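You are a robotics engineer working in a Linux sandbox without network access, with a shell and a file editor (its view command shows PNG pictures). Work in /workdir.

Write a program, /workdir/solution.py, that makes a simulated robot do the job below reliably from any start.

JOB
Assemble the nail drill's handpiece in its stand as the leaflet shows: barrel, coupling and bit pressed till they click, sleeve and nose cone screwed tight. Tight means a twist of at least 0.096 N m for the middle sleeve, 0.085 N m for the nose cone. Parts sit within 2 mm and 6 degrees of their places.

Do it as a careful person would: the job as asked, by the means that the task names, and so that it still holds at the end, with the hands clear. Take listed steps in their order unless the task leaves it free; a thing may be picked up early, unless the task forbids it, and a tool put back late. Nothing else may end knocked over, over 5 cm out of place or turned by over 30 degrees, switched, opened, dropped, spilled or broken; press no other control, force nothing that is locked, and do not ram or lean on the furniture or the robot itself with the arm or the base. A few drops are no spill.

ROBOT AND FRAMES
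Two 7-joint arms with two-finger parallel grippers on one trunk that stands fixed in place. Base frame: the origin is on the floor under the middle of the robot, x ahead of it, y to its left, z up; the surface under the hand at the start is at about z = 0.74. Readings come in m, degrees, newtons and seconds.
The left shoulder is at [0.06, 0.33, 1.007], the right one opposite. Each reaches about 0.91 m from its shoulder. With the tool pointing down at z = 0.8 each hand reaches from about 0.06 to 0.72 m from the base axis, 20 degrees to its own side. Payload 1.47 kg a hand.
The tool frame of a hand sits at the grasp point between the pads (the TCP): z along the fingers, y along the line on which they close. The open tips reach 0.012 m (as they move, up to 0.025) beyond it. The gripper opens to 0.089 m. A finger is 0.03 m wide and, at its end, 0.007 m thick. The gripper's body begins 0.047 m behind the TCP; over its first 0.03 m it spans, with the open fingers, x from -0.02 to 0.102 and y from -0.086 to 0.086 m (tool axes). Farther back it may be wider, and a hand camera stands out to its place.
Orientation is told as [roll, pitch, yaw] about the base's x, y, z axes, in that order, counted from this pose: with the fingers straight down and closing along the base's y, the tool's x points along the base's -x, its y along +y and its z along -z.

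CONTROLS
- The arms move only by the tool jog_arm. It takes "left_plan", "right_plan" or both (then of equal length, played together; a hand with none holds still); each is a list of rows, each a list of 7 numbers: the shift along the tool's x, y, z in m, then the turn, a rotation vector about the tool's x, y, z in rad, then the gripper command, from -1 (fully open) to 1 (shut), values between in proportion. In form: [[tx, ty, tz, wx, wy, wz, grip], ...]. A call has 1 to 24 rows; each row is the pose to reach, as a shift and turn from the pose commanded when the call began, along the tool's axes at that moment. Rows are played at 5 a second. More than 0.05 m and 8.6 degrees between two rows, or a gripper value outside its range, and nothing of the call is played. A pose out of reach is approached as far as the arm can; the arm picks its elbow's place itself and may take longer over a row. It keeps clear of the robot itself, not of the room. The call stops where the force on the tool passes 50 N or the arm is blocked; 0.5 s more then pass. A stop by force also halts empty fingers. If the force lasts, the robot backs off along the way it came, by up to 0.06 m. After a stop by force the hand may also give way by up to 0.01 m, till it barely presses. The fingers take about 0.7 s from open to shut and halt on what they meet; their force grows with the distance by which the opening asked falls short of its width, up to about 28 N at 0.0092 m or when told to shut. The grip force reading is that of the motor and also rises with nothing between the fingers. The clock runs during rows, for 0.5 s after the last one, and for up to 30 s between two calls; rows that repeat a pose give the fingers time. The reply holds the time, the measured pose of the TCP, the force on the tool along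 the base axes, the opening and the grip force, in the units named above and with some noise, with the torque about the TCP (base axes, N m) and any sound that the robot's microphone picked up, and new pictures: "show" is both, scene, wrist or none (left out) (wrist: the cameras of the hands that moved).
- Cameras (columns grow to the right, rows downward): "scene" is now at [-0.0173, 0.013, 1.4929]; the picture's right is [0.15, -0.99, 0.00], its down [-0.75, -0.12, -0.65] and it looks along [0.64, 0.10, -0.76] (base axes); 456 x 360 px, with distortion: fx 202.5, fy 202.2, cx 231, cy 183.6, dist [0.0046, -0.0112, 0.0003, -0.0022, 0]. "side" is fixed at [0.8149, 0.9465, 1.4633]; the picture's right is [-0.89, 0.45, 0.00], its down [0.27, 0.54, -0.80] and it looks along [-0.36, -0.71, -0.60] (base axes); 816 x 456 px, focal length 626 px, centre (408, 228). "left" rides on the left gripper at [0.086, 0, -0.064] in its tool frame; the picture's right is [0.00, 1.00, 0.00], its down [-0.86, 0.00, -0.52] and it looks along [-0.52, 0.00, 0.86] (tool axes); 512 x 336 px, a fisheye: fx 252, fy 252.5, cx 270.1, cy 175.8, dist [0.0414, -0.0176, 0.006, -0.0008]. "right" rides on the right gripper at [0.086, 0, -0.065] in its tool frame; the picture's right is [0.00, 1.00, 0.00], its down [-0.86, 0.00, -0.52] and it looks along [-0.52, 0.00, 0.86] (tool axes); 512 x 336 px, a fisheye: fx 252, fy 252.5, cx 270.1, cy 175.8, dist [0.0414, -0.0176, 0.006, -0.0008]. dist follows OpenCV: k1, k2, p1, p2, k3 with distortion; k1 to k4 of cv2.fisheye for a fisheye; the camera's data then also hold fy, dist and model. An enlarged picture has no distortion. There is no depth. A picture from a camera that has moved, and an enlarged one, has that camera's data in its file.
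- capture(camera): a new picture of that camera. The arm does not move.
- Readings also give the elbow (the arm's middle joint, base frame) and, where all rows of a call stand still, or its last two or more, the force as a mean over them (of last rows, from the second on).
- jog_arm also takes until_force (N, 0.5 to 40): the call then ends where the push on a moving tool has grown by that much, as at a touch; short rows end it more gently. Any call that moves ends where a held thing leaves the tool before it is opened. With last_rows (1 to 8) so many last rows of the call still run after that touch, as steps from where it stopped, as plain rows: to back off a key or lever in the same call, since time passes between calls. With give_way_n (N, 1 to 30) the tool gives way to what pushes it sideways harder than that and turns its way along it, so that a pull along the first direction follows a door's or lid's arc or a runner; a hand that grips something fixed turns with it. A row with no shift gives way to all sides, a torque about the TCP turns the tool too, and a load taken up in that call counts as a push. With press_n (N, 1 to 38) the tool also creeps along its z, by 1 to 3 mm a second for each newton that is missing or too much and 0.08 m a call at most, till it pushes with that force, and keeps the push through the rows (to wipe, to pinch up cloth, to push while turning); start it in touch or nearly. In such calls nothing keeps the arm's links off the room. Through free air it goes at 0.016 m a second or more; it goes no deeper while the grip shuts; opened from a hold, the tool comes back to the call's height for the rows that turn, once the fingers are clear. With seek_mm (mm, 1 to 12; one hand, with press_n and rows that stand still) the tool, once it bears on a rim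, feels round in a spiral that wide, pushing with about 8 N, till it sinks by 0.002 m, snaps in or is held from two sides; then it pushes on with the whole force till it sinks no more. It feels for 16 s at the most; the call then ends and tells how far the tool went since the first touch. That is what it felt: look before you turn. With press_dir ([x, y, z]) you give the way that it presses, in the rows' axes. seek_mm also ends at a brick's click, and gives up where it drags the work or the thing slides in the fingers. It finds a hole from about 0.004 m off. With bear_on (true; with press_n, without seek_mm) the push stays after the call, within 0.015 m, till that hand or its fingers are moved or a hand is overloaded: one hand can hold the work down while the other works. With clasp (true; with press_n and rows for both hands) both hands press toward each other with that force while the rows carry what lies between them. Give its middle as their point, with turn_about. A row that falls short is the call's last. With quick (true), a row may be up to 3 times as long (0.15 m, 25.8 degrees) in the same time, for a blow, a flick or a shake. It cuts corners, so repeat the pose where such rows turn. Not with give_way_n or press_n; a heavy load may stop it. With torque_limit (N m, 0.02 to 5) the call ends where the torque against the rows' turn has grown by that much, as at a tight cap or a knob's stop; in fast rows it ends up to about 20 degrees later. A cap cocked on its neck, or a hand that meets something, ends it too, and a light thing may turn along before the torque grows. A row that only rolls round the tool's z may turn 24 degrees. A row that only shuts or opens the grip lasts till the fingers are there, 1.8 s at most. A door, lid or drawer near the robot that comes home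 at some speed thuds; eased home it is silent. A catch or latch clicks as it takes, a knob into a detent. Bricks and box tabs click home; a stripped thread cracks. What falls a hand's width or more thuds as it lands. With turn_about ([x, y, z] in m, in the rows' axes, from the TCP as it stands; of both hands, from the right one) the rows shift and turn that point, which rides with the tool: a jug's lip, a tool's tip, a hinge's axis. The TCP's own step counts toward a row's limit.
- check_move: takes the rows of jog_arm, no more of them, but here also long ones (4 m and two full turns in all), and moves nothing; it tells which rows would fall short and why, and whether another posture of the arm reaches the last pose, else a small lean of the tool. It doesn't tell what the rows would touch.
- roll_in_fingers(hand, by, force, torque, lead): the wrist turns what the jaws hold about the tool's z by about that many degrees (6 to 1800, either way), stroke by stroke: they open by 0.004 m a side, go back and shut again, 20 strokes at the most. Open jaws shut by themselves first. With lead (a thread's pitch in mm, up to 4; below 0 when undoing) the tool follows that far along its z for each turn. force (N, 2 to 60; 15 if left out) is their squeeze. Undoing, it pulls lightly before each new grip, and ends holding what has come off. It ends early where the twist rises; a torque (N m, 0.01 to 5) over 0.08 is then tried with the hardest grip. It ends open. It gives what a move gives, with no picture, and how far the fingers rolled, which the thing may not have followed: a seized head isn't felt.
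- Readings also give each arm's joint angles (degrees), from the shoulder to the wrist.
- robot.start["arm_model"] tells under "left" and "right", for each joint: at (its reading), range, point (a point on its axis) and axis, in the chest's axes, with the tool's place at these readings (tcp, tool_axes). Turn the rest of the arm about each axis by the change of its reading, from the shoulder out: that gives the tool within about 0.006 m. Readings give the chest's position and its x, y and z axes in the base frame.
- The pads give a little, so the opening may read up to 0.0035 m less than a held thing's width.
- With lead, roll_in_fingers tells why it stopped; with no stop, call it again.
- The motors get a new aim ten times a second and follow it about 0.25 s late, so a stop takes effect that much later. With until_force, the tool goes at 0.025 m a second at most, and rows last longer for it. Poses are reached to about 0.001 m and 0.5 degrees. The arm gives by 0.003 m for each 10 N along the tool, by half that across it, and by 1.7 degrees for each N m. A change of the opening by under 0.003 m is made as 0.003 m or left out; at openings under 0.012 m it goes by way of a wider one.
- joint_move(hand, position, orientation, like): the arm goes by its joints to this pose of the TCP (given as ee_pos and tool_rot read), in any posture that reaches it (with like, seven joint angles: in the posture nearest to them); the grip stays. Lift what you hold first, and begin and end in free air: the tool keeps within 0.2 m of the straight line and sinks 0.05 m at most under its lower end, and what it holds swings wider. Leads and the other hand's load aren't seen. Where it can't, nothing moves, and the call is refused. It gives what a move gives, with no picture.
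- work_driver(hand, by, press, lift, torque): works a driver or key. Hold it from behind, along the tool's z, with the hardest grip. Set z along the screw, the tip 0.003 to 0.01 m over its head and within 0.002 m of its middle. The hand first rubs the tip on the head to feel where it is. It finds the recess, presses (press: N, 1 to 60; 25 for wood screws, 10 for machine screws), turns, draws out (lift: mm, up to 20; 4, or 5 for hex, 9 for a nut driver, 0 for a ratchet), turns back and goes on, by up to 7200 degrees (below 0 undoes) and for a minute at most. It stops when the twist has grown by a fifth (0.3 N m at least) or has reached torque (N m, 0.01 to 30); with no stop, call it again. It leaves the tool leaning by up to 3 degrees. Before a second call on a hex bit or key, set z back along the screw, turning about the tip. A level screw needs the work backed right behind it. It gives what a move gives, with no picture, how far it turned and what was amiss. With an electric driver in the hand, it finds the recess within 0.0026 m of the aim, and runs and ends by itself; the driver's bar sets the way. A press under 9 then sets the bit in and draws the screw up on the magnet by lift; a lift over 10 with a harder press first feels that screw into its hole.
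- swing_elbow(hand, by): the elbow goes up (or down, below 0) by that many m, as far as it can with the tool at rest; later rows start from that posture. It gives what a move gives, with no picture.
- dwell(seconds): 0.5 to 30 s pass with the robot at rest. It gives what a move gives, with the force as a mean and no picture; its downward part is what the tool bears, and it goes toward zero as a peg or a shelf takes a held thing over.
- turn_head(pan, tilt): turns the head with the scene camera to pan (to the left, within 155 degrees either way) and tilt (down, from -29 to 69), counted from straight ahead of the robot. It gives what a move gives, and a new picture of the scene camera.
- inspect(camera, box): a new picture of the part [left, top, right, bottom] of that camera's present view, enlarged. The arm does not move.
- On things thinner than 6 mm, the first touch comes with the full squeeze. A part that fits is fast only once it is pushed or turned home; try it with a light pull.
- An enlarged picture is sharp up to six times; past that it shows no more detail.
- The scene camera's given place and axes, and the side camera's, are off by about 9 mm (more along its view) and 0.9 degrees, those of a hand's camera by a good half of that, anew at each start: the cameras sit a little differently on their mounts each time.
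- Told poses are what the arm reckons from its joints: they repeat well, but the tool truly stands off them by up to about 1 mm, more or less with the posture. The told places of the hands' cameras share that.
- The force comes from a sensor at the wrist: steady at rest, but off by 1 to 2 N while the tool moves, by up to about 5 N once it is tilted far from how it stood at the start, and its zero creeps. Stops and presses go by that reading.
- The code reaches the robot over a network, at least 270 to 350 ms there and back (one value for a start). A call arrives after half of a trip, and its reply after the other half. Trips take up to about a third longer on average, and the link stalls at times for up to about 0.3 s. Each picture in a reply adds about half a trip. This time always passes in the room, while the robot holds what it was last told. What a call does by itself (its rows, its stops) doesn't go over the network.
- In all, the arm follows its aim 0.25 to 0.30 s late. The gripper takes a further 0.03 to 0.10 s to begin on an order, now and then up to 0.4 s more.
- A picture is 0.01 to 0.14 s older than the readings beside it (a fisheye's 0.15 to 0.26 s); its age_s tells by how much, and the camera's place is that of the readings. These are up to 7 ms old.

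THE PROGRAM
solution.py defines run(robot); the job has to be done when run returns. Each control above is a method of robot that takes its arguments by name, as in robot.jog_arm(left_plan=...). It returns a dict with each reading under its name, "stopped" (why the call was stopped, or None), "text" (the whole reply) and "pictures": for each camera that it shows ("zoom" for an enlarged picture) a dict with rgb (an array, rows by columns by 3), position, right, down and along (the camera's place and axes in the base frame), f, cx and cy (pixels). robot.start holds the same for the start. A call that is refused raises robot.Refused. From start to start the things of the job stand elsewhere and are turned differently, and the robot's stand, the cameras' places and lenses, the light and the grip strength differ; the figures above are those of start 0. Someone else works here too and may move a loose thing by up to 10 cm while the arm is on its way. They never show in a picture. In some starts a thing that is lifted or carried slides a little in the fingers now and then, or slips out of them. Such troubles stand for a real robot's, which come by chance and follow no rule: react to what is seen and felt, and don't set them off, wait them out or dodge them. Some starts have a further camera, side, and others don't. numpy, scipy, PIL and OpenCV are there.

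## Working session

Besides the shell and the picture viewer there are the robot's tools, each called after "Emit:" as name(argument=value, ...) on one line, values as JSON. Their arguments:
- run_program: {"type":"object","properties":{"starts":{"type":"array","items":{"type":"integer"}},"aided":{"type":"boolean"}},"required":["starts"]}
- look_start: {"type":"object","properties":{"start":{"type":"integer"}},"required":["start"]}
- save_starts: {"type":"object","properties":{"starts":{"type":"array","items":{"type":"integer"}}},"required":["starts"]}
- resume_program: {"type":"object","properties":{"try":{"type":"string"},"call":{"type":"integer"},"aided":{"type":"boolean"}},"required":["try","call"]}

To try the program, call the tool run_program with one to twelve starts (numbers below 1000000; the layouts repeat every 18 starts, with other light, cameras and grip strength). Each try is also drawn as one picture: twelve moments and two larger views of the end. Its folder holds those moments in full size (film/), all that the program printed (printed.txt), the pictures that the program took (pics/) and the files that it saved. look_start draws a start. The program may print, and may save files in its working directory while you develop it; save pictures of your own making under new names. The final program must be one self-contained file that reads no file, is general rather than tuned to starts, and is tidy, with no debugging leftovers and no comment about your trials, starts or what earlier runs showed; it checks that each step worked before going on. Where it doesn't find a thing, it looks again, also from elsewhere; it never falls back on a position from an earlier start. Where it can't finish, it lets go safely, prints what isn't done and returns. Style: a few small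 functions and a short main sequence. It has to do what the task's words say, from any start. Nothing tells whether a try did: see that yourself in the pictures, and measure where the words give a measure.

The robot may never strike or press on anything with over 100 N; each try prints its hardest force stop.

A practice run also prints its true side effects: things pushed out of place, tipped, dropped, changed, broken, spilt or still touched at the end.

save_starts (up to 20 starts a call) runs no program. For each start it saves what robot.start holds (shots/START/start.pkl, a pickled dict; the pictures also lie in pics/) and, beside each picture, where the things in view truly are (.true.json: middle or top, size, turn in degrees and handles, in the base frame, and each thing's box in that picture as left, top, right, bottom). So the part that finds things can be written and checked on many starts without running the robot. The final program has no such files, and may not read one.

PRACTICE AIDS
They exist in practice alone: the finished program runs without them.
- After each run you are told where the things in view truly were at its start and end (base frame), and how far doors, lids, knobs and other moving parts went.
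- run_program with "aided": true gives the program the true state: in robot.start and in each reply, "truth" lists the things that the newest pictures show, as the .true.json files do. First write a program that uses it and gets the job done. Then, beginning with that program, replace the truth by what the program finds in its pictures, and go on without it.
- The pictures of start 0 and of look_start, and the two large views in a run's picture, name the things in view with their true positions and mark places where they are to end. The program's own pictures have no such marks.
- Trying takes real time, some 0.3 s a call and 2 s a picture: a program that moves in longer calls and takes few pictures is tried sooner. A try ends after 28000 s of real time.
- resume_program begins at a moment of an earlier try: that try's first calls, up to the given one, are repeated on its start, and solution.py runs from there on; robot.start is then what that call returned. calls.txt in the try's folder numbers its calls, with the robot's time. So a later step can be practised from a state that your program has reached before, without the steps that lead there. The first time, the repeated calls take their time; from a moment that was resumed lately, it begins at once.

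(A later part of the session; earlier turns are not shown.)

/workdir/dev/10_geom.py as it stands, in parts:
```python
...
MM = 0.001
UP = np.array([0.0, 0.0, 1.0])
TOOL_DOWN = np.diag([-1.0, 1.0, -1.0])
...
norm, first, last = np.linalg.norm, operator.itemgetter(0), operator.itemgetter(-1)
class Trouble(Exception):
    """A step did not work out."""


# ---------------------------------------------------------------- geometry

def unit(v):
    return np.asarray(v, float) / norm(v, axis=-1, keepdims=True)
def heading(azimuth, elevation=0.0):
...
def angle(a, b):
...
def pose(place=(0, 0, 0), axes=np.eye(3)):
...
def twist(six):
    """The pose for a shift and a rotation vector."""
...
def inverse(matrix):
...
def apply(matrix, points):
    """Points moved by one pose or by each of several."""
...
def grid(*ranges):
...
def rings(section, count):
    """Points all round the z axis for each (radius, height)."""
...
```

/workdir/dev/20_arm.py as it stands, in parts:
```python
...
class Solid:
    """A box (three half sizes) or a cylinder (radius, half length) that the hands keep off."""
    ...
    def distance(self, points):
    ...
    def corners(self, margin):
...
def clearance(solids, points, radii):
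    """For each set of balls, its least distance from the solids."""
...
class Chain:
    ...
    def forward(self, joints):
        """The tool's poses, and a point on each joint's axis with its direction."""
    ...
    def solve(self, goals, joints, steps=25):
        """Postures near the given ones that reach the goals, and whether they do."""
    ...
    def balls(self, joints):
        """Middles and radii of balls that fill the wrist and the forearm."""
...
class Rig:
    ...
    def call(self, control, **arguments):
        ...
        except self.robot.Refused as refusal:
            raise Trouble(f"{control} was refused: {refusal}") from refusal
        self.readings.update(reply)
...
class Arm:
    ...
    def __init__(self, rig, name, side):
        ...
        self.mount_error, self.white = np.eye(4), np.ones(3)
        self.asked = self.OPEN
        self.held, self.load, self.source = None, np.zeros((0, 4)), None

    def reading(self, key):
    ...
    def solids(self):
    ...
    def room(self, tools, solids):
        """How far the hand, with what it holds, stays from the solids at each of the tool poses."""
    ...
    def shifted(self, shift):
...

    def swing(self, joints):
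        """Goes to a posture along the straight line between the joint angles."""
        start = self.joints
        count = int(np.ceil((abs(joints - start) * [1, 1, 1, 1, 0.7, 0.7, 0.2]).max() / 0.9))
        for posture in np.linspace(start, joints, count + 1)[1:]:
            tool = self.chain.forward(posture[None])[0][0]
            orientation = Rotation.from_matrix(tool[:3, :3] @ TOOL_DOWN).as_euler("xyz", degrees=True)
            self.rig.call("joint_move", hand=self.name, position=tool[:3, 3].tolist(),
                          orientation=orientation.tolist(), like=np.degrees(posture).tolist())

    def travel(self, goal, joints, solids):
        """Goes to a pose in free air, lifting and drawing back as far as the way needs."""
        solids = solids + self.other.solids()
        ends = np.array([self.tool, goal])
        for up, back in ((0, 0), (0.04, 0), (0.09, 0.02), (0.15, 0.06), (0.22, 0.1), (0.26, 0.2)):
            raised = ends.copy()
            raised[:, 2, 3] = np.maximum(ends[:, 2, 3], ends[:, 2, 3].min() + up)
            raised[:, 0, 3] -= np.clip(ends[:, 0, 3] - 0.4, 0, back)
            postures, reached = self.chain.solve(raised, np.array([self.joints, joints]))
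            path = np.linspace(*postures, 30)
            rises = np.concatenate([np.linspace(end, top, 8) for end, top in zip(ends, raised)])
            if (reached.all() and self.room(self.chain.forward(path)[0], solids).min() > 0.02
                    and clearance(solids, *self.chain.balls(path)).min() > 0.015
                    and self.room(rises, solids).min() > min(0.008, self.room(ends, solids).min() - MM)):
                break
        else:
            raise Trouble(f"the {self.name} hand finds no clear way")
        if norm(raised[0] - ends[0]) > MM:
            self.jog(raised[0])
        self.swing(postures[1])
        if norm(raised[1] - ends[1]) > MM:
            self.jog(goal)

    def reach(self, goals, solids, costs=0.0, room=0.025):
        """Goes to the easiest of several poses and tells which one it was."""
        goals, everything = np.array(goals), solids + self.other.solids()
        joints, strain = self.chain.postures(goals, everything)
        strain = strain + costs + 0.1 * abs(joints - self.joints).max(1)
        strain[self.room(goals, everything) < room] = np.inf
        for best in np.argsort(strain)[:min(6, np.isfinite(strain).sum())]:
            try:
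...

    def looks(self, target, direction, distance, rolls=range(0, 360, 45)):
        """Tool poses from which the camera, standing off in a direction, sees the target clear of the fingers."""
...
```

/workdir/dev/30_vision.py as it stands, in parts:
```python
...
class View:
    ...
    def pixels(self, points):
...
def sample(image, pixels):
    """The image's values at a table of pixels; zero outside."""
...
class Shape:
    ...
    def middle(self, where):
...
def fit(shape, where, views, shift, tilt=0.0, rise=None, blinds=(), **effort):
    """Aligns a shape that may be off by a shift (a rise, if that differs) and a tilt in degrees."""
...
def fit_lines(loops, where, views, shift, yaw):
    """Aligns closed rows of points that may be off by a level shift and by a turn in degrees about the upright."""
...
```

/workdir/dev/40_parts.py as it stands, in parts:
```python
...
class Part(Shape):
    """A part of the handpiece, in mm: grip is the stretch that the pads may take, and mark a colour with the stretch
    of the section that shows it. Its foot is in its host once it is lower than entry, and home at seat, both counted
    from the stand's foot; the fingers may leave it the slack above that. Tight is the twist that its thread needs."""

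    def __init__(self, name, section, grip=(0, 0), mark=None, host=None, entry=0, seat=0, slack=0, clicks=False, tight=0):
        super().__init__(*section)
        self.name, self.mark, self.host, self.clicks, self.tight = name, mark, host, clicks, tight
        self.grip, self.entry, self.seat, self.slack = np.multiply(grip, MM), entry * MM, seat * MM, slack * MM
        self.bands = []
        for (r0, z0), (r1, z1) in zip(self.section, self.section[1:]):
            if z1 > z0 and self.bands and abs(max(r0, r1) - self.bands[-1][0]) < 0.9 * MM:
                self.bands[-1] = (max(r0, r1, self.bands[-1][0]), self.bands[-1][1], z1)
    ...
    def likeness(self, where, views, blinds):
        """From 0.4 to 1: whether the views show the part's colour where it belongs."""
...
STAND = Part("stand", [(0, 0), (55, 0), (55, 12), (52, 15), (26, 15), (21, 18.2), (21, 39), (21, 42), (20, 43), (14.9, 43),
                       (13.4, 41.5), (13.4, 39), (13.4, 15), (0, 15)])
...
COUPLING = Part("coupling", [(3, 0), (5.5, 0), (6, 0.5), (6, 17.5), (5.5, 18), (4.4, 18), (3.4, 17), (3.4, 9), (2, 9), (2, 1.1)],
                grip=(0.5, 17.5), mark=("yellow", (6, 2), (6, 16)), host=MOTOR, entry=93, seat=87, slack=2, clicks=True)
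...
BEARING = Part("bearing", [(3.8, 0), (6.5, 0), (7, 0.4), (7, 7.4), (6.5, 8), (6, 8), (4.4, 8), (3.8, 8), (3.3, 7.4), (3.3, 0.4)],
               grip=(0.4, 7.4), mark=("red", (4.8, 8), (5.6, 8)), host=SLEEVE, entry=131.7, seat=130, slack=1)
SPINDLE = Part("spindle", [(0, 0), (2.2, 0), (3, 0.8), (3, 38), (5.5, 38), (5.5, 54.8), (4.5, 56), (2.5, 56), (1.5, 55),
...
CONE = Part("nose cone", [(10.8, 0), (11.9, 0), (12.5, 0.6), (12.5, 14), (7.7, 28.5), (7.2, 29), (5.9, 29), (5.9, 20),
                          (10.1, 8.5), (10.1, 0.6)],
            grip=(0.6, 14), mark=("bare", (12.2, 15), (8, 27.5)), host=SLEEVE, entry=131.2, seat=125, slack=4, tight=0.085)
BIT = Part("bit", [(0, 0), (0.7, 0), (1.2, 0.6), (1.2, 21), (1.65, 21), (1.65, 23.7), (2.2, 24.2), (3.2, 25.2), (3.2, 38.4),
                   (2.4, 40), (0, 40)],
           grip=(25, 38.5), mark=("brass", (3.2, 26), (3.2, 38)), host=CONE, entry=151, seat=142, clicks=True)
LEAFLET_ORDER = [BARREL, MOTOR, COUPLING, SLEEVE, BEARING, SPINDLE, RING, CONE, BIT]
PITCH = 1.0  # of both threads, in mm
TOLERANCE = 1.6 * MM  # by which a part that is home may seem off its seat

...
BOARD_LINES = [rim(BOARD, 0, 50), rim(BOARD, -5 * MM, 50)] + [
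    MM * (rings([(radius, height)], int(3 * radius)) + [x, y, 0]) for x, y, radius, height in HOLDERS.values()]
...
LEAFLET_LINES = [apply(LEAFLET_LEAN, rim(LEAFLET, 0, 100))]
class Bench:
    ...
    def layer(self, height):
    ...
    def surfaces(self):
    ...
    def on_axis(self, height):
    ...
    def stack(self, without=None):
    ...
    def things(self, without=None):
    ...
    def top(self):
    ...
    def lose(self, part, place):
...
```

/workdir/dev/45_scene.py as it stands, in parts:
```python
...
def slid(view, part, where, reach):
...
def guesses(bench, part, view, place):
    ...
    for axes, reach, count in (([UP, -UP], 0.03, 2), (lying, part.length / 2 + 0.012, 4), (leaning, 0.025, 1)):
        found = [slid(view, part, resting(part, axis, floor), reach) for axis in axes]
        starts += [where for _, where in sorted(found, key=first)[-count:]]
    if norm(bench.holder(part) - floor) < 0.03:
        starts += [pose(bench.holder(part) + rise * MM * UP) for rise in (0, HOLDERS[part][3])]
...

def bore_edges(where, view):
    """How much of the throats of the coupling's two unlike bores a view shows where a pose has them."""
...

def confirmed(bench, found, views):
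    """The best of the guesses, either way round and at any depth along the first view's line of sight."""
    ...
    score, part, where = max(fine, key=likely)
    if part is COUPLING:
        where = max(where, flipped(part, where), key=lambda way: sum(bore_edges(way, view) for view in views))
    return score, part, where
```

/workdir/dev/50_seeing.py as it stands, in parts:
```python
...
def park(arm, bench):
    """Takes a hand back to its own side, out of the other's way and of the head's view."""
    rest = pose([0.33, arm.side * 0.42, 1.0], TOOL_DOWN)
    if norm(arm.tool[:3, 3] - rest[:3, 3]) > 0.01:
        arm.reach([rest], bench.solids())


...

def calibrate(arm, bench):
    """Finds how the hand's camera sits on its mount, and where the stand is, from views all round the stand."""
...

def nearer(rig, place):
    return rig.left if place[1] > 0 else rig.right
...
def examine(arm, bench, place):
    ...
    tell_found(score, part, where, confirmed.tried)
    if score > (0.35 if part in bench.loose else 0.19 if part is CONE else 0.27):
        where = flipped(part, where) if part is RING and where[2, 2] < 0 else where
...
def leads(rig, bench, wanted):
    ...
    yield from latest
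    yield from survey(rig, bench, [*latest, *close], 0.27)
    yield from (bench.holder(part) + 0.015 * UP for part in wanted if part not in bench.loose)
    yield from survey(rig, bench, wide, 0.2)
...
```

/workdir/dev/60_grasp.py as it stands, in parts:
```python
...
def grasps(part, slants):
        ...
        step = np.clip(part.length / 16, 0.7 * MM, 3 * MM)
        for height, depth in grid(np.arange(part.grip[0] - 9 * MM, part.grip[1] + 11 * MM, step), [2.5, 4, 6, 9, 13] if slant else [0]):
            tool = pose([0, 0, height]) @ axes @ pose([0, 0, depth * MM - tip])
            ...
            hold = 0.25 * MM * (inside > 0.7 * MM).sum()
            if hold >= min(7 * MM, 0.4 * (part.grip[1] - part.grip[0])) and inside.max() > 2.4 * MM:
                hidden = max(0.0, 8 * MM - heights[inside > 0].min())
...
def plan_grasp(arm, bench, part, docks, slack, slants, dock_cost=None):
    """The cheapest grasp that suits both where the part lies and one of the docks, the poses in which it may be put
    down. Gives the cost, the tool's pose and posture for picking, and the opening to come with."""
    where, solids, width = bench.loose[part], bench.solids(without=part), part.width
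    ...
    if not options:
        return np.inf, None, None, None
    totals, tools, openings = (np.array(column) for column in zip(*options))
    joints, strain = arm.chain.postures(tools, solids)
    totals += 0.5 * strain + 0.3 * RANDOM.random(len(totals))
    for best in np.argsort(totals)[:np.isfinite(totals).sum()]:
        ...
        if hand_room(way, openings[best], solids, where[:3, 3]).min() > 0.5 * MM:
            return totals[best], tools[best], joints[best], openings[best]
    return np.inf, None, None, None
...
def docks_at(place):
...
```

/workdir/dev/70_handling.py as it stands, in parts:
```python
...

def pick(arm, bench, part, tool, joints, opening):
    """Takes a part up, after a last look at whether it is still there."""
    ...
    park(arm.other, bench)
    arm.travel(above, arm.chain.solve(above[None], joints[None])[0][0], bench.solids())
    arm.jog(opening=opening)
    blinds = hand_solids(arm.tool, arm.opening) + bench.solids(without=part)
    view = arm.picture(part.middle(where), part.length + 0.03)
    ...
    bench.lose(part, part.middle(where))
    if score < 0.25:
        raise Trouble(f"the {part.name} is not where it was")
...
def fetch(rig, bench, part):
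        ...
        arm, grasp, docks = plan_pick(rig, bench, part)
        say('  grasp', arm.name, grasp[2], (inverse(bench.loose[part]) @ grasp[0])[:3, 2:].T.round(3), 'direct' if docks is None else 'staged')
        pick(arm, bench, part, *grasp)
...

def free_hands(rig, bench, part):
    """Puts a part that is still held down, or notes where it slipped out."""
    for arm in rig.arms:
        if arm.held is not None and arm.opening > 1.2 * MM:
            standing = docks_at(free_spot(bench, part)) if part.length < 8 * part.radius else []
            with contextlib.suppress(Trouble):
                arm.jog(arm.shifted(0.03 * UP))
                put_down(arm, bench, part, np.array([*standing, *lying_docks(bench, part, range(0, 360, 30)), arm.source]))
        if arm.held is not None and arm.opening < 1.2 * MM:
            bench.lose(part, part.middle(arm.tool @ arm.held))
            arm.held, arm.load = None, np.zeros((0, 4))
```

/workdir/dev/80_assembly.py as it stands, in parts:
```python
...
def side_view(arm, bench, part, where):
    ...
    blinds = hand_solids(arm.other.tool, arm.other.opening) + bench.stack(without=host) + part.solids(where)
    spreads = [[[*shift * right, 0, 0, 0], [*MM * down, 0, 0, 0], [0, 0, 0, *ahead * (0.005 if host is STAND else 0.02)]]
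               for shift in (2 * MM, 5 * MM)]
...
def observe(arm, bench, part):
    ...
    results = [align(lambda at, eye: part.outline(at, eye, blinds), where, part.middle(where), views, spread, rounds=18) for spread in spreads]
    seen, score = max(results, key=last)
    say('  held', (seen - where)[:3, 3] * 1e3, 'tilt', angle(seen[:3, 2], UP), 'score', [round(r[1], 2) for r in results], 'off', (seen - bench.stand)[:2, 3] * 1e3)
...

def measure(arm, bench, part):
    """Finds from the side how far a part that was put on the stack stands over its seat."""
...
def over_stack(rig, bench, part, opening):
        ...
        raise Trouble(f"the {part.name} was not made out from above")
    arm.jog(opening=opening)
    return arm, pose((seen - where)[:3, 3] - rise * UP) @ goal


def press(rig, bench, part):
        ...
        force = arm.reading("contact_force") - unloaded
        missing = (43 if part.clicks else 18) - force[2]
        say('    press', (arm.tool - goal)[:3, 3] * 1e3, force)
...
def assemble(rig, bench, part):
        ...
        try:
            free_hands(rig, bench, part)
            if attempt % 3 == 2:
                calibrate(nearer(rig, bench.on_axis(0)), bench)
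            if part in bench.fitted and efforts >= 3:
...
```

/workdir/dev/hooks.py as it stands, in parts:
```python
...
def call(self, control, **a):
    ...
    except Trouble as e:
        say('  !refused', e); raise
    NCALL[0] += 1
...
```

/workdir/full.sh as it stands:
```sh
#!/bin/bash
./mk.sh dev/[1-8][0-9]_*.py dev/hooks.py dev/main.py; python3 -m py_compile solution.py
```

```bash
cd /workdir && sed -n '/#86[0-9] \|#87[0-9] \|#89[0-9] \|#90[0-9] /p' runs/022_start5/out.txt | cut -c1-200 | head; awk -v a=$(grep -n "TROUBLE the motor is not where" runs/022_start5/out.txt | head -1 | cut -d: -f1) 'NR>a-32 && NR<=a' runs/022_start5/out.txt | cut -c1-140; sed -n '865,900p' runs/022_start5/calls.txt | cut -d' ' -f1,4- | tr '\n' ';'
```

```text
3404   #867 jog_arm the right wrist leant on something, up to 6 N
3406   #868 jog_arm the right wrist leant on something, up to 16 N
3408   #869 jog_arm the right wrist leant on something, up to 18 N
3410   #870 jog_arm the right wrist leant on something, up to 20 N
3412   #871 jog_arm the right wrist leant on something, up to 19 N
3414   #872 jog_arm the right wrist leant on something, up to 31 N | hardest press of base, trunk or arm so far: 31 N
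3417   #873 jog_arm the right wrist leant on something, up to 58 N | hardest press of base, trunk or arm so far: 57 N | stops so far: 1 | stopped in row 6 (right hand): the arm was blocked (hand on so
3422   #874 jog_arm the right wrist leant on something, up to 55 N | hardest press of base, trunk or arm so far: 57 N | stops so far: 2 | stopped in row 8 (right hand): the arm was blocked (hand on so
3424   #875 jog_arm the right wrist leant on something, up to 9 N | hardest press of base, trunk or arm so far: 57 N | stops so far: 2
3429   #877 jog_arm the right wrist leant on something, up to 7 N | hardest press of base, trunk or arm so far: 57 N | stops so far: 2
3429   #877 jog_arm the right wrist leant on something, up to 7 N | hardest press of base, trunk or arm so far: 57 N | stops so far: 2
3433   #878 joint_move the right wrist leant on something, up to 10 N | hardest press of base, trunk or arm so far: 57 N | stops so far: 2
3438   #879 joint_move the right wrist leant on something, up to 10 N | hardest press of base, trunk or arm so far: 57 N | stops so far: 2
3442   #880 joint_move the right wrist leant on something, up to 9 N | hardest press of base, trunk or arm so far: 57 N | stops so far: 2
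3445   #881 jog_arm the right wrist leant on something, up to 10 N | hardest press of base, trunk or arm so far: 57 N | stops so far: 2
3446     register motor 0.3514 [2.5757, -0.4354, -0.0086] 0.6045 from 80 -11
3446   held [0.346, -0.0395, 1.3057] tilt 3.0916 score [0.25, 0.28, 0.27, 0.27] off [4.6061, 3.1108]
3449   #883 jog_arm the right wrist leant on something, up to 40 N | hardest press of base, trunk or arm so far: 57 N | stops so far: 2
3453   #884 jog_arm the right wrist leant on something, up to 59 N | hardest press of base, trunk or arm so far: 59 N | stops so far: 3 | st
3458   #885 jog_arm the right wrist leant on something, up to 58 N | hardest press of base, trunk or arm so far: 59 N | stops so far: 4 | st
3463   #886 jog_arm the right wrist leant on something, up to 56 N | hardest press of base, trunk or arm so far: 59 N | stops so far: 4
3465   #887 jog_arm the right wrist leant on something, up to 58 N | hardest press of base, trunk or arm so far: 59 N | stops so far: 5 | st
3471   #888 jog_arm the right wrist leant on something, up to 50 N | hardest press of base, trunk or arm so far: 59 N | stops so far: 5
3475   #889 jog_arm the right wrist leant on something, up to 66 N | hardest press of base, trunk or arm so far: 65 N | stops so far: 6 | st
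3475   poised [7.3255, 2.0935, 117.9535] [1.9, 2.3, -1.1]
3480   #890 jog_arm the right wrist leant on something, up to 59 N | hardest press of base, trunk or arm so far: 65 N | stops so far: 7 | st
3480   lowered to [13.3797, 4.6052, 120.0068] [1.8, 2.0, -1.4]
3480    truth coupling [0.63, 0.02, 0.875] yaw -11.0 tilt 76 [0.866, 0.885]
3487   #891 jog_arm the right wrist leant on something, up to 59 N | hardest press of base, trunk or arm so far: 65 N | stops so far: 8 | st
3487   wiggled to [18.9904, 7.5461, 121.7508] [1.7, 2.2, -1.4]
3487    truth coupling [0.635, 0.023, 0.877] yaw -10.0 tilt 75 [0.867, 0.886]
3490   #892 jog_arm the right wrist leant on something, up to 24 N | hardest press of base, trunk or arm so far: 65 N | stops so far: 8
3491     register motor 0.282 [3.1935, -0.5246, 0.0714] 0.6859 from 80 -11
3495   #894 jog_arm the right wrist leant on something, up to 24 N | hardest press of base, trunk or arm so far: 65 N | stops so far: 8
3499   #895 joint_move the right wrist leant on something, up to 23 N | hardest press of base, trunk or arm so far: 65 N | stops so far: 8
3503   #896 joint_move the right wrist leant on something, up to 23 N | hardest press of base, trunk or arm so far: 65 N | stops so far: 8
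3506   #897 jog_arm the right wrist leant on something, up to 22 N | hardest press of base, trunk or arm so far: 65 N | stops so far: 8
3507     register motor 0.295 [1.0659, 2.7769, 0.8222] 1.1949 from 159 -2
3507   held [-0.1084, -0.0813, -0.3518] tilt 6.8012 score [0.16, 0.15, 0.15, 0.16] off [21.1711, 9.3229]
3514   #899 jog_arm the right wrist leant on something, up to 24 N | hardest press of base, trunk or arm so far: 65 N | stops so far: 8
3515     register motor 0.1398 [-0.1633, -0.2951, 1.5886] 0.5099 from 159 -2
3515 TROUBLE the motor is not where it was
865 inspect;866 jog_arm;867 jog_arm;868 jog_arm;869 jog_arm;870 jog_arm;871 jog_arm;872 jog_arm;873 jog_arm;874 jog_arm;875 jog_arm;876 inspect;877 jog_arm;878 joint_move;879 joint_move;880 joint_move;881 jog_arm;882 inspect;883 jog_arm;884 jog_arm;885 jog_arm;886 jog_arm;887 jog_arm;888 jog_arm;889 jog_arm;890 jog_arm;891 jog_arm;892 jog_arm;893 inspect;894 jog_arm;895 joint_move;896 joint_move;897 jog_arm;898 inspect;899 jog_arm;900 inspect;
```

```bash
cd /workdir && grep -c "leant" runs/0[12]*/out.txt | grep -v ":0"; awk -v a=$(grep -n "#867 jog" runs/022_start5/out.txt | head -1 | cut -d: -f1) 'NR>a-40 && NR<=a' runs/022_start5/out.txt | grep "held\|grasp\|lowered\|checked" | cut -c1-140; cat > /tmp/r1.py <<'E'
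exec(open('/workdir/dev/off.py').read())
J=pickle.load(open(rundir('22.5')+'/jogs.pkl','rb'))
rig,bench,_=state('22.5','*done_motor')
for j in J:
    if j[1] in (840,850,852,853,854,862,866,867,868,869,872):
        a=getattr(rig,j[0]); q=j[9]; m,r=a.chain.balls(q[None]); a.rig.readings[j[0]+'_width']=0.012
        print(j[0],j[1],j[5][:3,3].round(3),j[5][:3,2].round(2),np.degrees(q).round(0),'arm %.3f'%clearance(bench.solids(),m,r)[0],'hand %.3f'%a.room(j[5][None],bench.surfaces())[0],(m[0,:,2]-r-bench.table).round(3))
E
python3 /tmp/r1.py; grep -h "hardest\|stopped in" runs/022_start[28]/out.txt | grep -v "jog_arm stops so far\|joint_move stops so far" | grep "stopped in" | grep -v "changed by as much" | cut -c1-220 | head -5
```

```text
runs/018_start4/out.txt:9
runs/022_start5/out.txt:30
3249   checked 94.6944
3260   held [-0.701, -0.5562, 0.8691] tilt 2.0871 score [0.26, 0.26, 0.23, 0.23] off [-0.458, -8.8032]
3271   lowered to [0.2815, 0.1176, 94.8683] [1.3, 2.3, -0.2]
3304   held [-6.0072, -6.399, -0.1882] tilt 1.4344 score [0.2, 0.2, 0.28, 0.36] off [-6.2354, -6.2784]
3304   checked 94.5807
3316   held [-1.8938, -3.6949, 0.0369] tilt 4.8574 score [0.31, 0.31, 0.36, 0.34] off [-8.032, -10.5691]
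3327   held [-1.2861, -3.3483, -0.8385] tilt 2.353 score [0.3, 0.33, 0.33, 0.32] off [-1.5515, -3.4827]
3340   lowered to [-0.3449, 0.2116, 93.8416] [1.3, 2.2, -0.8]
3356   lowered to [0.1025, 0.5614, 93.8075] [0.6, 2.5, 1.5]
3377   held [-1.1596, -4.2237, 2.2397] tilt 1.4653 score [0.27, 0.29, 0.32, 0.31] off [-2.1685, -4.6618]
3377   checked 96.1515
3399   held [-0.1847, -0.6259, -1.7913] tilt 3.3611 score [0.31, 0.3, 0.3, 0.29] off [-2.0531, -5.1877]
right 840 [0.625 0.039 0.873] [0.25 0.96 0.12] [  -8.   52.   29.  102.  106.   66. -159.] arm 0.026 hand 0.050 [0.107 0.162 0.225 0.285 0.339 0.09  0.338]
right 850 [0.624 0.038 0.864] [0.25 0.96 0.12] [  -8.   53.   28.  102.  106.   66. -159.] arm 0.022 hand 0.040 [0.097 0.153 0.216 0.277 0.332 0.081 0.332]
left 852 [0.484 0.018 0.922] [ 0.96  0.11 -0.25] [  36.   10.   21.  137. -106.   66.  -81.] arm 0.197 hand 0.105 [0.236 0.293 0.358 0.42  0.477 0.206 0.471]
right 866 [0.625 0.042 0.874] [0.25 0.95 0.17] [  -8.   54.   29.  101.  107.   68. -160.] arm 0.020 hand 0.038 [0.095 0.15  0.213 0.273 0.328 0.081 0.328]
right 867 [0.625 0.043 0.871] [0.25 0.95 0.18] [  -8.   55.   29.  100.  107.   69. -161.] arm 0.020 hand 0.033 [0.089 0.144 0.207 0.268 0.323 0.075 0.324]
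right 868 [0.625 0.044 0.871] [0.24 0.95 0.18] [  -8.   55.   29.  100.  106.   69. -161.] arm 0.019 hand 0.033 [0.089 0.144 0.207 0.267 0.322 0.076 0.323]
right 869 [0.624 0.042 0.868] [0.25 0.95 0.17] [  -8.   54.   29.  101.  107.   68. -160.] arm 0.021 hand 0.032 [0.089 0.145 0.208 0.268 0.323 0.075 0.325]
right 872 [0.624 0.044 0.87 ] [0.24 0.95 0.18] [  -8.   55.   29.  100.  106.   69. -160.] arm 0.020 hand 0.032 [0.088 0.143 0.207 0.267 0.322 0.075 0.323]
 641   #179 jog_arm heard: snap | stops so far: 1, the hardest at 50 N | stopped in row 2 (left hand): the force on the tool passed its limit at 50 N (the readings are from after the stop); the commanded pose is now the 
1205   #277 jog_arm heard: snap | stops so far: 1, the hardest at 50 N | stopped in row 2 (left hand): the force on the tool passed its limit at 50 N (the readings are from after the stop); the commanded pose is now the 
```

```bash
cd /workdir && cat > /tmp/r1.py <<'E'
exec(open('/workdir/dev/off.py').read())
J=pickle.load(open(rundir('22.5')+'/jogs.pkl','rb'))
rig,bench,_=state('22.5','*done_motor')
j=[j for j in J if j[1]==868][0]; a=rig.right; m,r=a.chain.balls(j[9][None])
print(m[0].round(3)); print([(s.where[:3,3].round(3),np.round(s.half,3)) for s in bench.clutter])
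for s in bench.solids():
    d=(s.distance(m[0])-r)
    if d.min()<0.06: print(s.where[:3,3].round(3),np.round(s.half,3),d.round(3))
L=load('22.5'); ims=[]
v=view_of(L[0]); ims.append(draw(v,[s.corners(0) for s in bench.clutter]+[m[0]]))
for e in L:
    if e['n'] in (876,882): 
        v=view_of(e); ims.append(draw(v,[]))
sheet(ims,3)
E
rm -f /tmp/a.png; python3 /tmp/r1.py; ls runs/022_start5/film | tr '\n' ' '
```

```text
[[ 0.538 -0.198  0.897]
 [ 0.51  -0.227  0.952]
 [ 0.482 -0.257  1.007]
 [ 0.453 -0.286  1.062]
 [ 0.425 -0.315  1.118]
 [ 0.564 -0.149  0.871]
 [ 0.327 -0.341  1.138]]
[(array([ 0.679, -0.411,  0.74 ]), array([0.094, 0.04 ])), (array([ 0.679, -0.411,  0.74 ]), array([0.081, 0.07 ])), (array([ 0.679, -0.411,  0.74 ]), array([0.067, 0.1  ])), (array([ 0.679, -0.411,  0.74 ]), array([0.051, 0.13 ]))]
[ 0.643 -0.101  0.753] [0.005 0.004] [0.073 0.128 0.191 0.251 0.306 0.06  0.317]
[ 0.643 -0.166  0.76 ] [0.008 0.011] [0.058 0.113 0.176 0.236 0.291 0.045 0.292]
[ 0.558 -0.201  0.756] [0.006 0.007] [0.067 0.122 0.185 0.245 0.3   0.054 0.301]
[ 0.558 -0.199  0.761] [0.002 0.012] [0.054 0.108 0.169 0.228 0.282 0.041 0.276]
[ 0.559 -0.2    0.781] [0.003 0.008] [0.038 0.092 0.154 0.212 0.266 0.025 0.26 ]
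[ 0.572 -0.169  0.763] [0.012 0.014] [0.051 0.106 0.169 0.229 0.284 0.038 0.284]
[ 0.572 -0.169  0.778] [0.008 0.   ] [0.051 0.106 0.169 0.229 0.283 0.038 0.284]
[ 0.588 -0.075  0.755] [0.006 0.009] [0.073 0.132 0.201 0.266 0.326 0.056 0.366]
[ 0.643 -0.098  0.759] [0.007 0.004] [0.072 0.118 0.181 0.24  0.295 0.051 0.322]
[ 0.643 -0.164  0.768] [0.003 0.019] [0.043 0.098 0.161 0.222 0.277 0.029 0.282]
[ 0.643 -0.164  0.796] [0.006 0.009] [0.036 0.08  0.143 0.204 0.259 0.019 0.28 ]
00_0s.png 01_58s.png 02_101s.png 03_180s.png 04_297s.png 05_462s.png 06_640s.png 07_875s.png 08_1083s.png 09_1335s.png 10_1559s.png 11_1902s.png 
```

View /workdir/runs/022_start5/film.png

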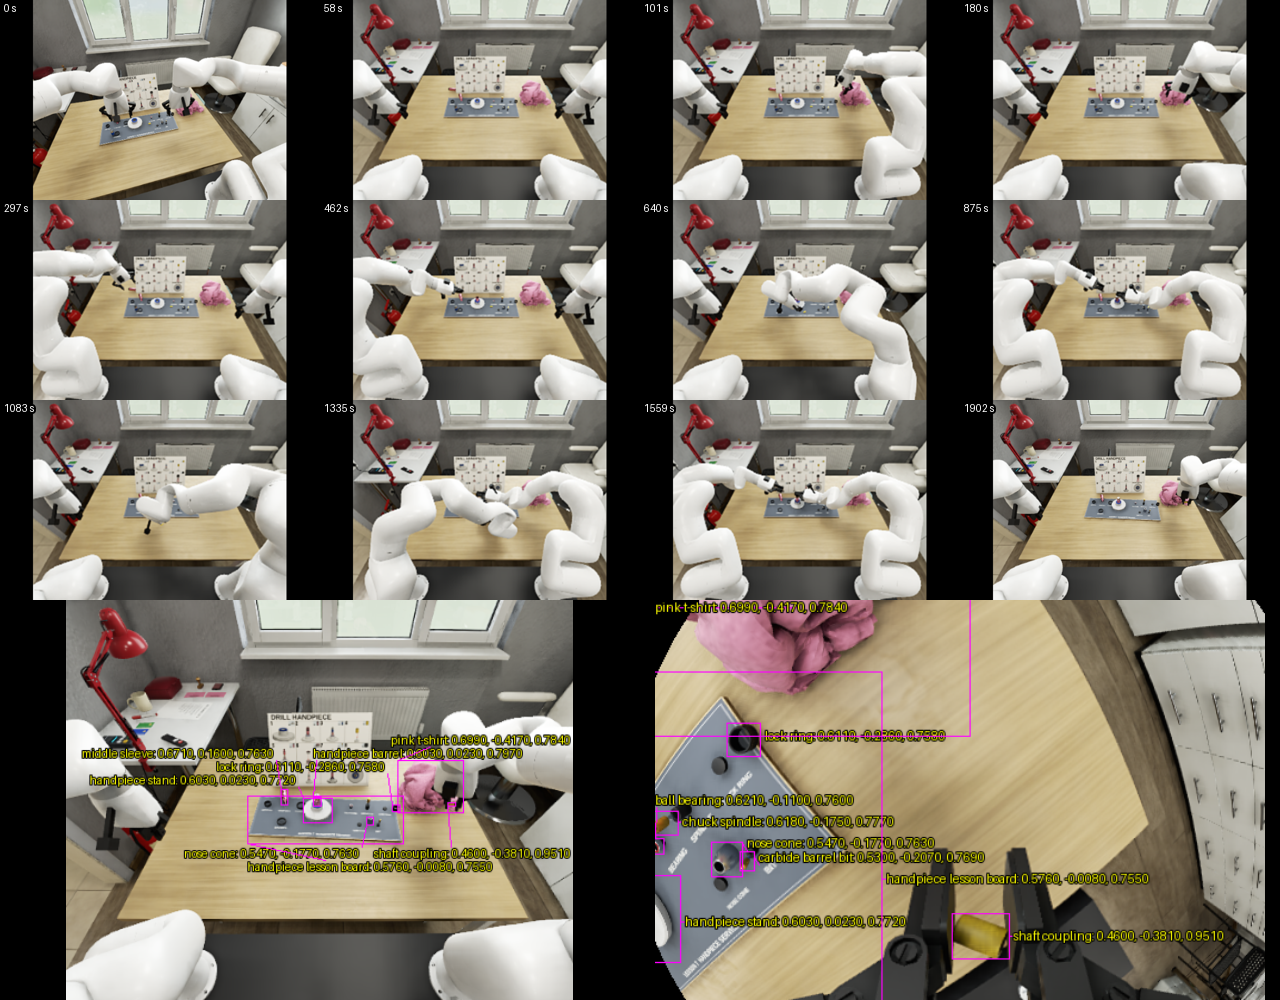

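```bash
cd /workdir && for d in runs/015_start* runs/018_start* runs/022_start*; do grep "calibrated" $d/out.txt | head -2 | sed -E 's/.*\[(.*)\].*/\1/' | awk -F', ' '{x[NR]=$7;y[NR]=$8;z[NR]=$9} END{printf "(%.1f %.1f | %.1f %.1f) ", (x[1]-x[2])*1e3,(y[1]-y[2])*1e3,z[1]*1e3-752,z[2]*1e3-752}'; done; echo
```

```text
(-0.3 0.8 | -0.1 0.2) (0.0 0.0 | -752.0 -752.0) (-1.5 -0.1 | 0.0 -0.1) (0.9 0.3 | 0.4 1.2) (-0.3 -0.6 | 0.2 0.1) (-0.4 0.8 | 0.4 0.2) (-0.3 -1.8 | -0.6 1.3) (0.7 -0.5 | 0.3 -0.4) (-0.5 0.5 | -0.1 0.5) (0.5 -0.6 | 0.4 0.2) (0.5 -0.2 | 0.1 0.2) (-0.4 -0.5 | -0.3 -0.1) (-1.3 -0.2 | 0.2 -0.4) (1.0 -0.4 | 0.8 -0.1) (0.5 -0.2 | 0.0 0.5) (-0.7 -0.1 | 0.7 0.1) (1.1 -0.4 | 0.1 0.3) (-0.5 0.5 | -0.2 0.1) (0.4 -0.9 | -0.6 2.2) (0.5 -0.7 | 0.5 -0.1) 
```

```bash
cd /workdir && cp -r dev /tmp/dev_backup_022 && cat > /tmp/edit.py <<'E'
import re
def sub(path, old, new):
    s = open(path).read()
    assert s.count(old) == 1, (path, s.count(old), old[:60])
    open(path, 'w').write(s.replace(old, new))
def between(path, start, end, new):
    s = open(path).read()
    i = s.index(start); j = s.index(end, i) if end else len(s)
    open(path, 'w').write(s[:i] + new + s[j:])
E
cat > /tmp/p1.py <<'E'
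exec(open('/tmp/edit.py').read())
A='dev/20_arm.py'
between(A,'    def swing(self','    def looks(self','''    def swing(self, joints):
        """Goes to a posture along the straight line between the joint angles, in shorter steps where one is refused."""
        stride, steps = 0.9, np.inf
        while steps > 1:
            steps = max(1, np.ceil((abs(joints - self.joints) * [1, 1, 1, 1, 0.7, 0.7, 0.2]).max() / stride))
            before, posture = self.joints, self.joints + (joints - self.joints) / steps
            tool = self.chain.forward(posture[None])[0][0]
            orientation = Rotation.from_matrix(tool[:3, :3] @ TOOL_DOWN).as_euler("xyz", degrees=True)
            try:
                self.rig.call("joint_move", hand=self.name, position=tool[:3, 3].tolist(),
                              orientation=orientation.tolist(), like=np.degrees(posture).tolist())
            except Refusal:
                stride, steps = stride / 2, np.inf
                if stride > 0.1:
                    continue
            if steps > 1 and norm(joints - self.joints) > norm(joints - before) - 0.02:
                raise Trouble(f"the {self.name} arm does not get on")

    def travel(self, goal, joints, solids):
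        """Goes to a pose in free air, lifting and drawing back as far as the way needs; tells whether there was a way."""
        ends = np.array([self.tool, goal])
        for up, back in ((0, 0), (0.04, 0), (0.09, 0.02), (0.15, 0.06), (0.22, 0.1), (0.26, 0.2)):
            raised = ends.copy()
            raised[:, 2, 3] = np.maximum(ends[:, 2, 3], ends[:, 2, 3].min() + up)
            raised[:, 0, 3] -= np.clip(ends[:, 0, 3] - 0.4, 0, back)
            postures, reached = self.chain.solve(raised, np.array([self.joints, joints]))
            path = np.linspace(*postures, 30)
            rises = np.concatenate([np.linspace(end, top, 8) for end, top in zip(ends, raised)])
            if (reached.all() and self.room(self.chain.forward(path)[0], solids).min() > 0.02
                    and clearance(solids, *self.chain.balls(path)).min() > 0.015
                    and self.room(rises, solids).min() > min(0.008, self.room(ends, solids).min() - MM)):
                break
        else:
            return False
        if norm(raised[0] - ends[0]) > MM:
            self.jog(raised[0])
        self.swing(postures[1])
        if norm(raised[1] - ends[1]) > MM:
            self.jog(goal)
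        return True

    def reach(self, goals, solids, costs=0.0, room=0.025):
        """Goes to the easiest of several poses, by way of the resting place if need be, and tells which one it was."""
        goals, solids = np.array(goals), solids + self.other.solids()
        joints, strain = self.chain.postures(goals, solids)
        strain = strain + costs + 0.1 * abs(joints - self.joints).max(1)
        strain[self.room(goals, solids) < room] = np.inf
        easiest = np.argsort(strain)[:min(8, np.isfinite(strain).sum())]
        for detour in (False, True) if len(easiest) else ():
            if detour:
                self.travel(self.rest, self.chain.postures(self.rest[None], solids)[0][0], solids)
            for best in easiest:
                if self.travel(goals[best], joints[best], solids):
                    return best
        raise Trouble(f"the {self.name} hand cannot get there")

''')
sub(A,'''            raise Trouble(f"{control} was refused: {refusal}") from refusal''','''            raise Refusal(f"{control} was refused: {refusal}") from refusal''')
sub(A,'''        self.asked = self.OPEN
''','''        self.asked, self.rest = self.OPEN, pose([0.33, side * 0.42, 1.0], TOOL_DOWN)
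''')
sub('dev/10_geom.py','''    """A step did not work out."""
''','''    """A step did not work out."""


class Refusal(Trouble):
    """The robot did not carry a call out."""
''')
sub('dev/hooks.py',"say('  !refused', e); raise","say('  !refused', str(e)[:40]); raise")

P='dev/40_parts.py'
between(P,'    """A part of the handpiece','        self.grip, self.entry','''    """A part of the handpiece, in mm: grip is the stretch that the pads may take, and mark a colour with the stretch
    of the section that shows it. Its foot is in its host once it is lower than entry, and home at seat, both counted
    from the stand's foot; the fingers may leave it the slack above that. A snug part has to be pushed, tight is the
    twist that a thread needs, and clear is the least share of the outline that pictures show."""

    def __init__(self, name, section, grip=(0, 0), mark=None, host=None, entry=0, seat=0, slack=0,
                 snug=False, clicks=False, tight=0, clear=0.27):
        super().__init__(*section)
        self.name, self.mark, self.host, self.clear = name, mark, host, clear
        self.snug, self.clicks, self.tight = snug or clicks, clicks, tight
''')
sub(P,'entry=131.7, seat=130, slack=1)','entry=131.7, seat=130, slack=1, snug=True)')
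sub(P,'slack=4, tight=0.085)','slack=4, tight=0.085, clear=0.19)')
sub(P,'seat=142, clicks=True)','seat=142, clicks=True, clear=0.19)')

S='dev/50_seeing.py'
sub(S,'''        found = [slid(view, part, resting(part, axis, floor), reach) for axis in axes]
        starts += [where for _, where in sorted(found, key=first)[-count:]]
''','''        found = sorted((slid(view, part, resting(part, axis, floor), reach) for axis in axes), key=first)[-60:]
        found.sort(key=lambda guess: guess[0] * part.likeness(guess[1], [view], []))
        starts += [where for _, where in found[-count:]]
''')
between(S,'def bore_edges','def confirmed','''def right_way_round(where, view):
    """Above zero if the end of the coupling that a view shows has the bore that a pose has there, wide or narrow.
    The wide one is darker than its mouth nearly all round."""
    facing = unit(view.eye - where[:3, 3]) @ where[:3, 2]
    middles = grid(*[np.arange(-1.2, 1.3, 0.4)] * 2, [17 if facing > 0 else 1])[:, None]
    bore, mouth = (sample(view.rgb[..., 1], view.pixels(apply(where, MM * (middles + rings([(radius, 0)], 24))))) + 9
                   for radius in (2.8, 4.4))
    return facing ** 3 * (np.percentile(np.log(mouth / bore), 35, axis=1).max() - 0.5)


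''')
sub(S,'''    if part is COUPLING:
        where = max(where, flipped(part, where), key=lambda way: sum(bore_edges(way, view) for view in views))
''','''    if part is COUPLING and sum(right_way_round(where, view) for view in views) < 0:
        where = flipped(part, where)
''')
sub(S,'''    rest = pose([0.33, arm.side * 0.42, 1.0], TOOL_DOWN)
    if norm(arm.tool[:3, 3] - rest[:3, 3]) > 0.01:
        arm.reach([rest], bench.solids())
''','''    if norm(arm.tool - arm.rest) > 0.05 or norm((arm.tool - arm.rest)[:3, 3]) > 0.01:
        arm.reach([arm.rest], bench.solids())
''')
between(S,'def calibrate','def nearer','''def calibrate(rig, bench):
    """Finds how the hands' cameras sit on their mounts, and where the stand is, from views all round the stand."""
    def misfits(guess):
        seen = np.array([tool @ twist(guess[6 * hand:]) @ stand for hand, tool, stand in sightings])
        return np.r_[(seen[:, :3, 3] - guess[12:]).ravel() / (0.6 * MM), seen[:, :2, 2].ravel() / 0.003,
                     guess[:12] / np.repeat([0.005, 0.009] * 2, 3)]

    sightings = []
    for hand, arm in enumerate(rig.arms):
        count = 0
        for azimuth, elevation, distance in ((0, 70, 0.3), (90, 45, 0.22), (20, 42, 0.2), (60, 28, 0.23), (0, 21, 0.26)):
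            directions = [heading(180 - arm.side * (azimuth + off), elevation + up) for up in (0, 8) for off in (0, -12, 12)]
            view = look(arm, bench, STAND.middle(bench.stand), directions, distance, 0.16 if count else 0.32, [0, 0.5, 0.5, 2, 2, 2], STAND)
            rough = bench.stand if count else slid(view, STAND, bench.stand, 0.11)[1]
            where, score = max((fit(STAND, rough, [view], shift, 0.6, blinds=bench.stack(STAND), rounds=21)
                                for shift in (0.003, 0.006, 0.012)), key=last)
            say('  calib', arm.name, azimuth, elevation, where[:3, 3], score)
            if score > 0.25:
                sightings.append((hand, arm.tool, inverse(arm.tool @ arm.mount_error) @ where))
                solution = least_squares(misfits, np.r_[np.zeros(12), where[:3, 3]], loss="soft_l1", x_scale=0.005).x
                arm.mount_error, bench.stand, count = twist(solution[6 * hand:]), pose(solution[12:]), count + 1
        if count < 4:
            raise Trouble("the stand was not seen well enough")
    rig.left.mount_error = twist(solution)
    say('  calibrated', solution, abs(misfits(solution)[:3 * len(sightings)] * 0.6).max())


def get_bearings(rig, bench):
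    """Finds the stand, the board and the leaflet: roughly with the head, then closely with each hand."""
    TAG[0] = 'scene'
    overview(rig, bench)
    TAG[0] = 'calib'
    before, views = bench.stand, []
    calibrate(rig, bench)
    error = bench.stand @ inverse(before)
    bench.table, bench.board, bench.leaflet = bench.table + error[2, 3], error @ bench.board, error @ bench.leaflet
    bench.clutter = [Solid(error @ solid.where, *solid.half) for solid in bench.clutter]
    TAG[0] = 'board'
    for arm in rig.arms[::-1]:
        views.append(look_down(arm, bench, apply(bench.board, [0.04, arm.side * 0.17, 0]), 0.3))
        arm.white = white_in(views[-1], bench)
        say('  white', arm.white)
    bench.board = fit_lines(BOARD_LINES, bench.board, views, 0.003, 0.8)[0]
    bench.leaflet = fit_lines(LEAFLET_LINES, bench.leaflet, views, 0.004, 1)[0]


''')
sub(S,'(0.35 if part in bench.loose else 0.19 if part is CONE else 0.27)','(0.35 if part in bench.loose else part.clear)')
sub(S,'''    yield from survey(rig, bench, [*latest, *close], 0.27)
''','''    yield from survey(rig, bench, latest, 0.19)
    yield from survey(rig, bench, close, 0.27)
''')

G='dev/60_grasp.py'
sub(G,"[2.5, 4, 6, 9, 13] if slant","[1.5, 2.5, 4, 6, 9, 13] if slant")
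sub(G,"inside.max() > 2.4 * MM:","inside.max() > min(2.4 * MM, 0.4 * part.radius):")
sub(G,"Gives the cost, the tool's pose and posture for picking, and the opening to come with.","Gives the cost, the tool's pose for picking, and the opening to come with.")
s=open(G).read().replace("return np.inf, None, None, None","return np.inf, None, None"); open(G,'w').write(s)
sub(G,'''    joints, strain = arm.chain.postures(tools, solids)
    totals += 0.5 * strain + 0.3''','''    totals += 0.5 * arm.chain.postures(tools, solids)[1] + 0.3''')
sub(G,"tools[best], joints[best], openings[best]","tools[best], openings[best]")

H='dev/70_handling.py'
sub(H,"def pick(arm, bench, part, tool, joints, opening):","def pick(arm, bench, part, tool, opening):")
sub(H,'''    arm.travel(above, arm.chain.solve(above[None], joints[None])[0][0], bench.solids())
    arm.jog(opening=opening)
''','''    arm.jog(opening=opening)
    arm.reach([above], bench.solids(), room=0)
''')
sub(H,"    if score < 0.25:","    if score < 0.9 * part.clear:")
sub(H,"grasp[2], (inverse","grasp[1], (inverse")
between(H,'def free_hands',None,'''def free_hands(rig, bench, part):
    """Puts a part that is still held down, or notes where it slipped out."""
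    for arm in rig.arms:
        if arm.held is not None and arm.opening < 1.2 * MM:
            bench.lose(part, part.middle(arm.tool @ arm.held))
            arm.held, arm.load = None, np.zeros((0, 4))
            arm.jog(opening=0.04)
        if arm.held is not None:
            standing = docks_at(free_spot(bench, part)) if part.length < 8 * part.radius else []
            arm.jog(arm.shifted(0.03 * UP))
            put_down(arm, bench, part, np.array([*standing, *lying_docks(bench, part, range(0, 360, 30)), arm.source]))
''')

W='dev/80_assembly.py'
sub(W,'''[*MM * down, 0, 0, 0], [0, 0, 0, *ahead''','''[*shift / 2 * down, 0, 0, 0], [0, 0, 0, *ahead''')
between(W,'    seen, score = max(results, key=last)','def measure','''    seen, score = max(results, key=lambda result: result[1] / (1 + norm(part.middle(result[0] - where)) / part.length))
    say('  held', (seen - where)[:3, 3] * 1e3, 'tilt', angle(seen[:3, 2], UP), 'score', [round(r[1], 2) for r in results], 'off', (seen - bench.stand)[:2, 3] * 1e3)
    DEBUG(views, [(part, seen), (part.host, pose(bench.on_axis(bench.fitted[part.host])))], blinds)
    if score < 0.18:
        return np.inf
    arm.held = inverse(arm.tool) @ seen
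    return norm(apply(seen - where, [[0, 0, 0], [0, 0, 0.03]]), axis=1).max()


def line_up(arm, bench, part):
    """Holds the part upright just over the stack: a little short of its axis, as the arm yields outward when it pushes.
    The joints move in steps, so it takes some tries to come close."""
    for _ in range(3):
        change = observe(arm, bench, part)
        seated = upright_at(arm, bench.on_axis(part.seat + part.slack))
        if hand_room(seated[None], part.width, bench.things()[:-len(bench.stack())] + bench.surfaces(), seated[:3, 3]) < -5 * MM:
            raise Trouble(f"the {part.name} sits too far askew in the fingers")
        arm.jog(upright_at(arm, bench.on_axis(bench.top() + 7 * MM)), pace=0.004)
        if change < 4 * MM:
            break
    else:
        raise Trouble(f"the {part.name} was not made out in the fingers")
    place = bench.on_axis(bench.top()) + 0.3 * MM * unit((arm.chain.points[0] - bench.on_axis(0)) * [1, 1, 0])
    for height in (3.5, 2, 3, 1.5, 2.5, 1.5):
        arm.jog(upright_at(arm, place + height * MM * UP), pace=0.002)
        if norm((arm.tool @ arm.held)[:2, 3] - place[:2]) < 0.35 * MM and height < 3.5:
            break


def lower(arm, bench, part):
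    """Lowers the held part till it bears, feels round if that is on a rim, pushes a snug part in far enough to stay,
    and tells whether it has gone in."""
    def sink_to(height, force):
        arm.jog(arm.shifted((height - foot_height(arm, bench)) * UP), pace=0.0014, until_force=force)
        say('  lowered to', (arm.tool @ arm.held - bench.stand)[:3, 3] * 1e3, arm.reading('contact_force')); tell_truth(part)

    unloaded, clicks, mouth = arm.reading("contact_force")[2], arm.rig.clicks, part.entry + 1.5 * MM * part.snug
    say('  poised', (arm.tool @ arm.held - bench.stand)[:3, 3] * 1e3, arm.reading('contact_force'))
    sink_to(part.seat - 2.5 * MM, 6)
    if part is COUPLING and arm.rig.clicks == clicks and foot_height(arm, bench) < SLACK_COUPLING:
        arm.held = flipped(part, arm.held)
        raise Trouble("the coupling is upside down")
    if foot_height(arm, bench) > part.entry:
        spiral = [arm.shifted(1.4 * MM * min(1, step / 4, (24 - step) / 8) * heading(45 * step)) for step in range(1, 25)]
        arm.jog(*spiral, press_n=max(1, 4 + unloaded), press_dir=(-UP @ arm.tool[:3, :3]).tolist())
        say('  wiggled to', (arm.tool @ arm.held - bench.stand)[:3, 3] * 1e3, arm.reading('contact_force')); tell_truth(part)
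    for force in (12, 20, 25):
        if part.snug and arm.rig.clicks == clicks and foot_height(arm, bench) < mouth:
            sink_to(part.seat - force * 0.6 * MM, force)
        for _ in range(4):
            push = arm.reading("contact_force")[2] - unloaded
            if push > 1.5:
                arm.jog(arm.shifted(0.45 * MM * push * UP))
        if abs(foot_height(arm, bench) - part.entry) < 3 * MM:
            observe(arm, bench, part)
            say('  checked', foot_height(arm, bench) * 1e3); tell_truth(part)
        if not part.entry < foot_height(arm, bench) < mouth:
            break
    return foot_height(arm, bench) < mouth


def insert(arm, bench, part):
    """Brings the held part over the stack, puts it into its host and lets go; tells whether it clicked."""
    TAG[0] = 'insert ' + part.name
    drop, clicks = bench.top() + 0.014 - part.seat, arm.rig.clicks
    goals = docks_at(bench.on_axis(part.seat + drop)) @ inverse(arm.held)
    seated = pose(-drop * UP) @ goals
    cramped = hand_room(pose(part.slack * UP) @ seated, part.width, bench.solids(), bench.on_axis(0.1)) < -MM
    far = arm.chain.postures(seated, bench.solids())[1] == np.inf
    arm.reach(goals, bench.solids() + [bench.layer(drop)], sprawl(arm, goals) + 9 * cramped + 9 * far, room=MM)
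    for _ in range(5):
        line_up(arm, bench, part)
        if lower(arm, bench, part):
            break
        arm.jog(arm.shifted((bench.top() + 8 * MM - foot_height(arm, bench)) * UP), pace=0.005)
    else:
        raise Trouble(f"the {part.name} does not go in")
    bench.fitted[part] = max(part.seat, foot_height(arm, bench))
    let_go(arm, part)
    return arm.rig.clicks > clicks


''')
sub(W,"(43 if part.clicks else 18)","(43 if part.snug else 18)")
sub(W,"calibrate(nearer(rig, bench.on_axis(0)), bench)","calibrate(rig, bench)")
sub(W,'''    free_hands(rig, bench, part)
    return False
''','''    free_hands(rig, bench, part)
    return False
''')
sub(P,"TOLERANCE = ","SLACK_COUPLING = 90.6 * MM  # the height that the coupling passes freely only if its wide bore is on the shaft\nTOLERANCE = ")
E
python3 /tmp/p1.py && ./full.sh && echo built
```

```text
Traceback (most recent call last):
  File "/tmp/p1.py", line 90, in <module>
    sub(S,'''        found = [slid(view, part, resting(part, axis, floor), reach) for axis in axes]
    ~~~^^^^^^^^^^^^^^^^^^^^^^^^^^^^^^^^^^^^^^^^^^^^^^^^^^^^^^^^^^^^^^^^^^^^^^^^^^^^^^^^^^^^^^^^^^^^
  File "<string>", line 4, in sub
AssertionError: ('dev/50_seeing.py', 0, '        found = [slid(view, part, resting(part, axis, floor)')
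```

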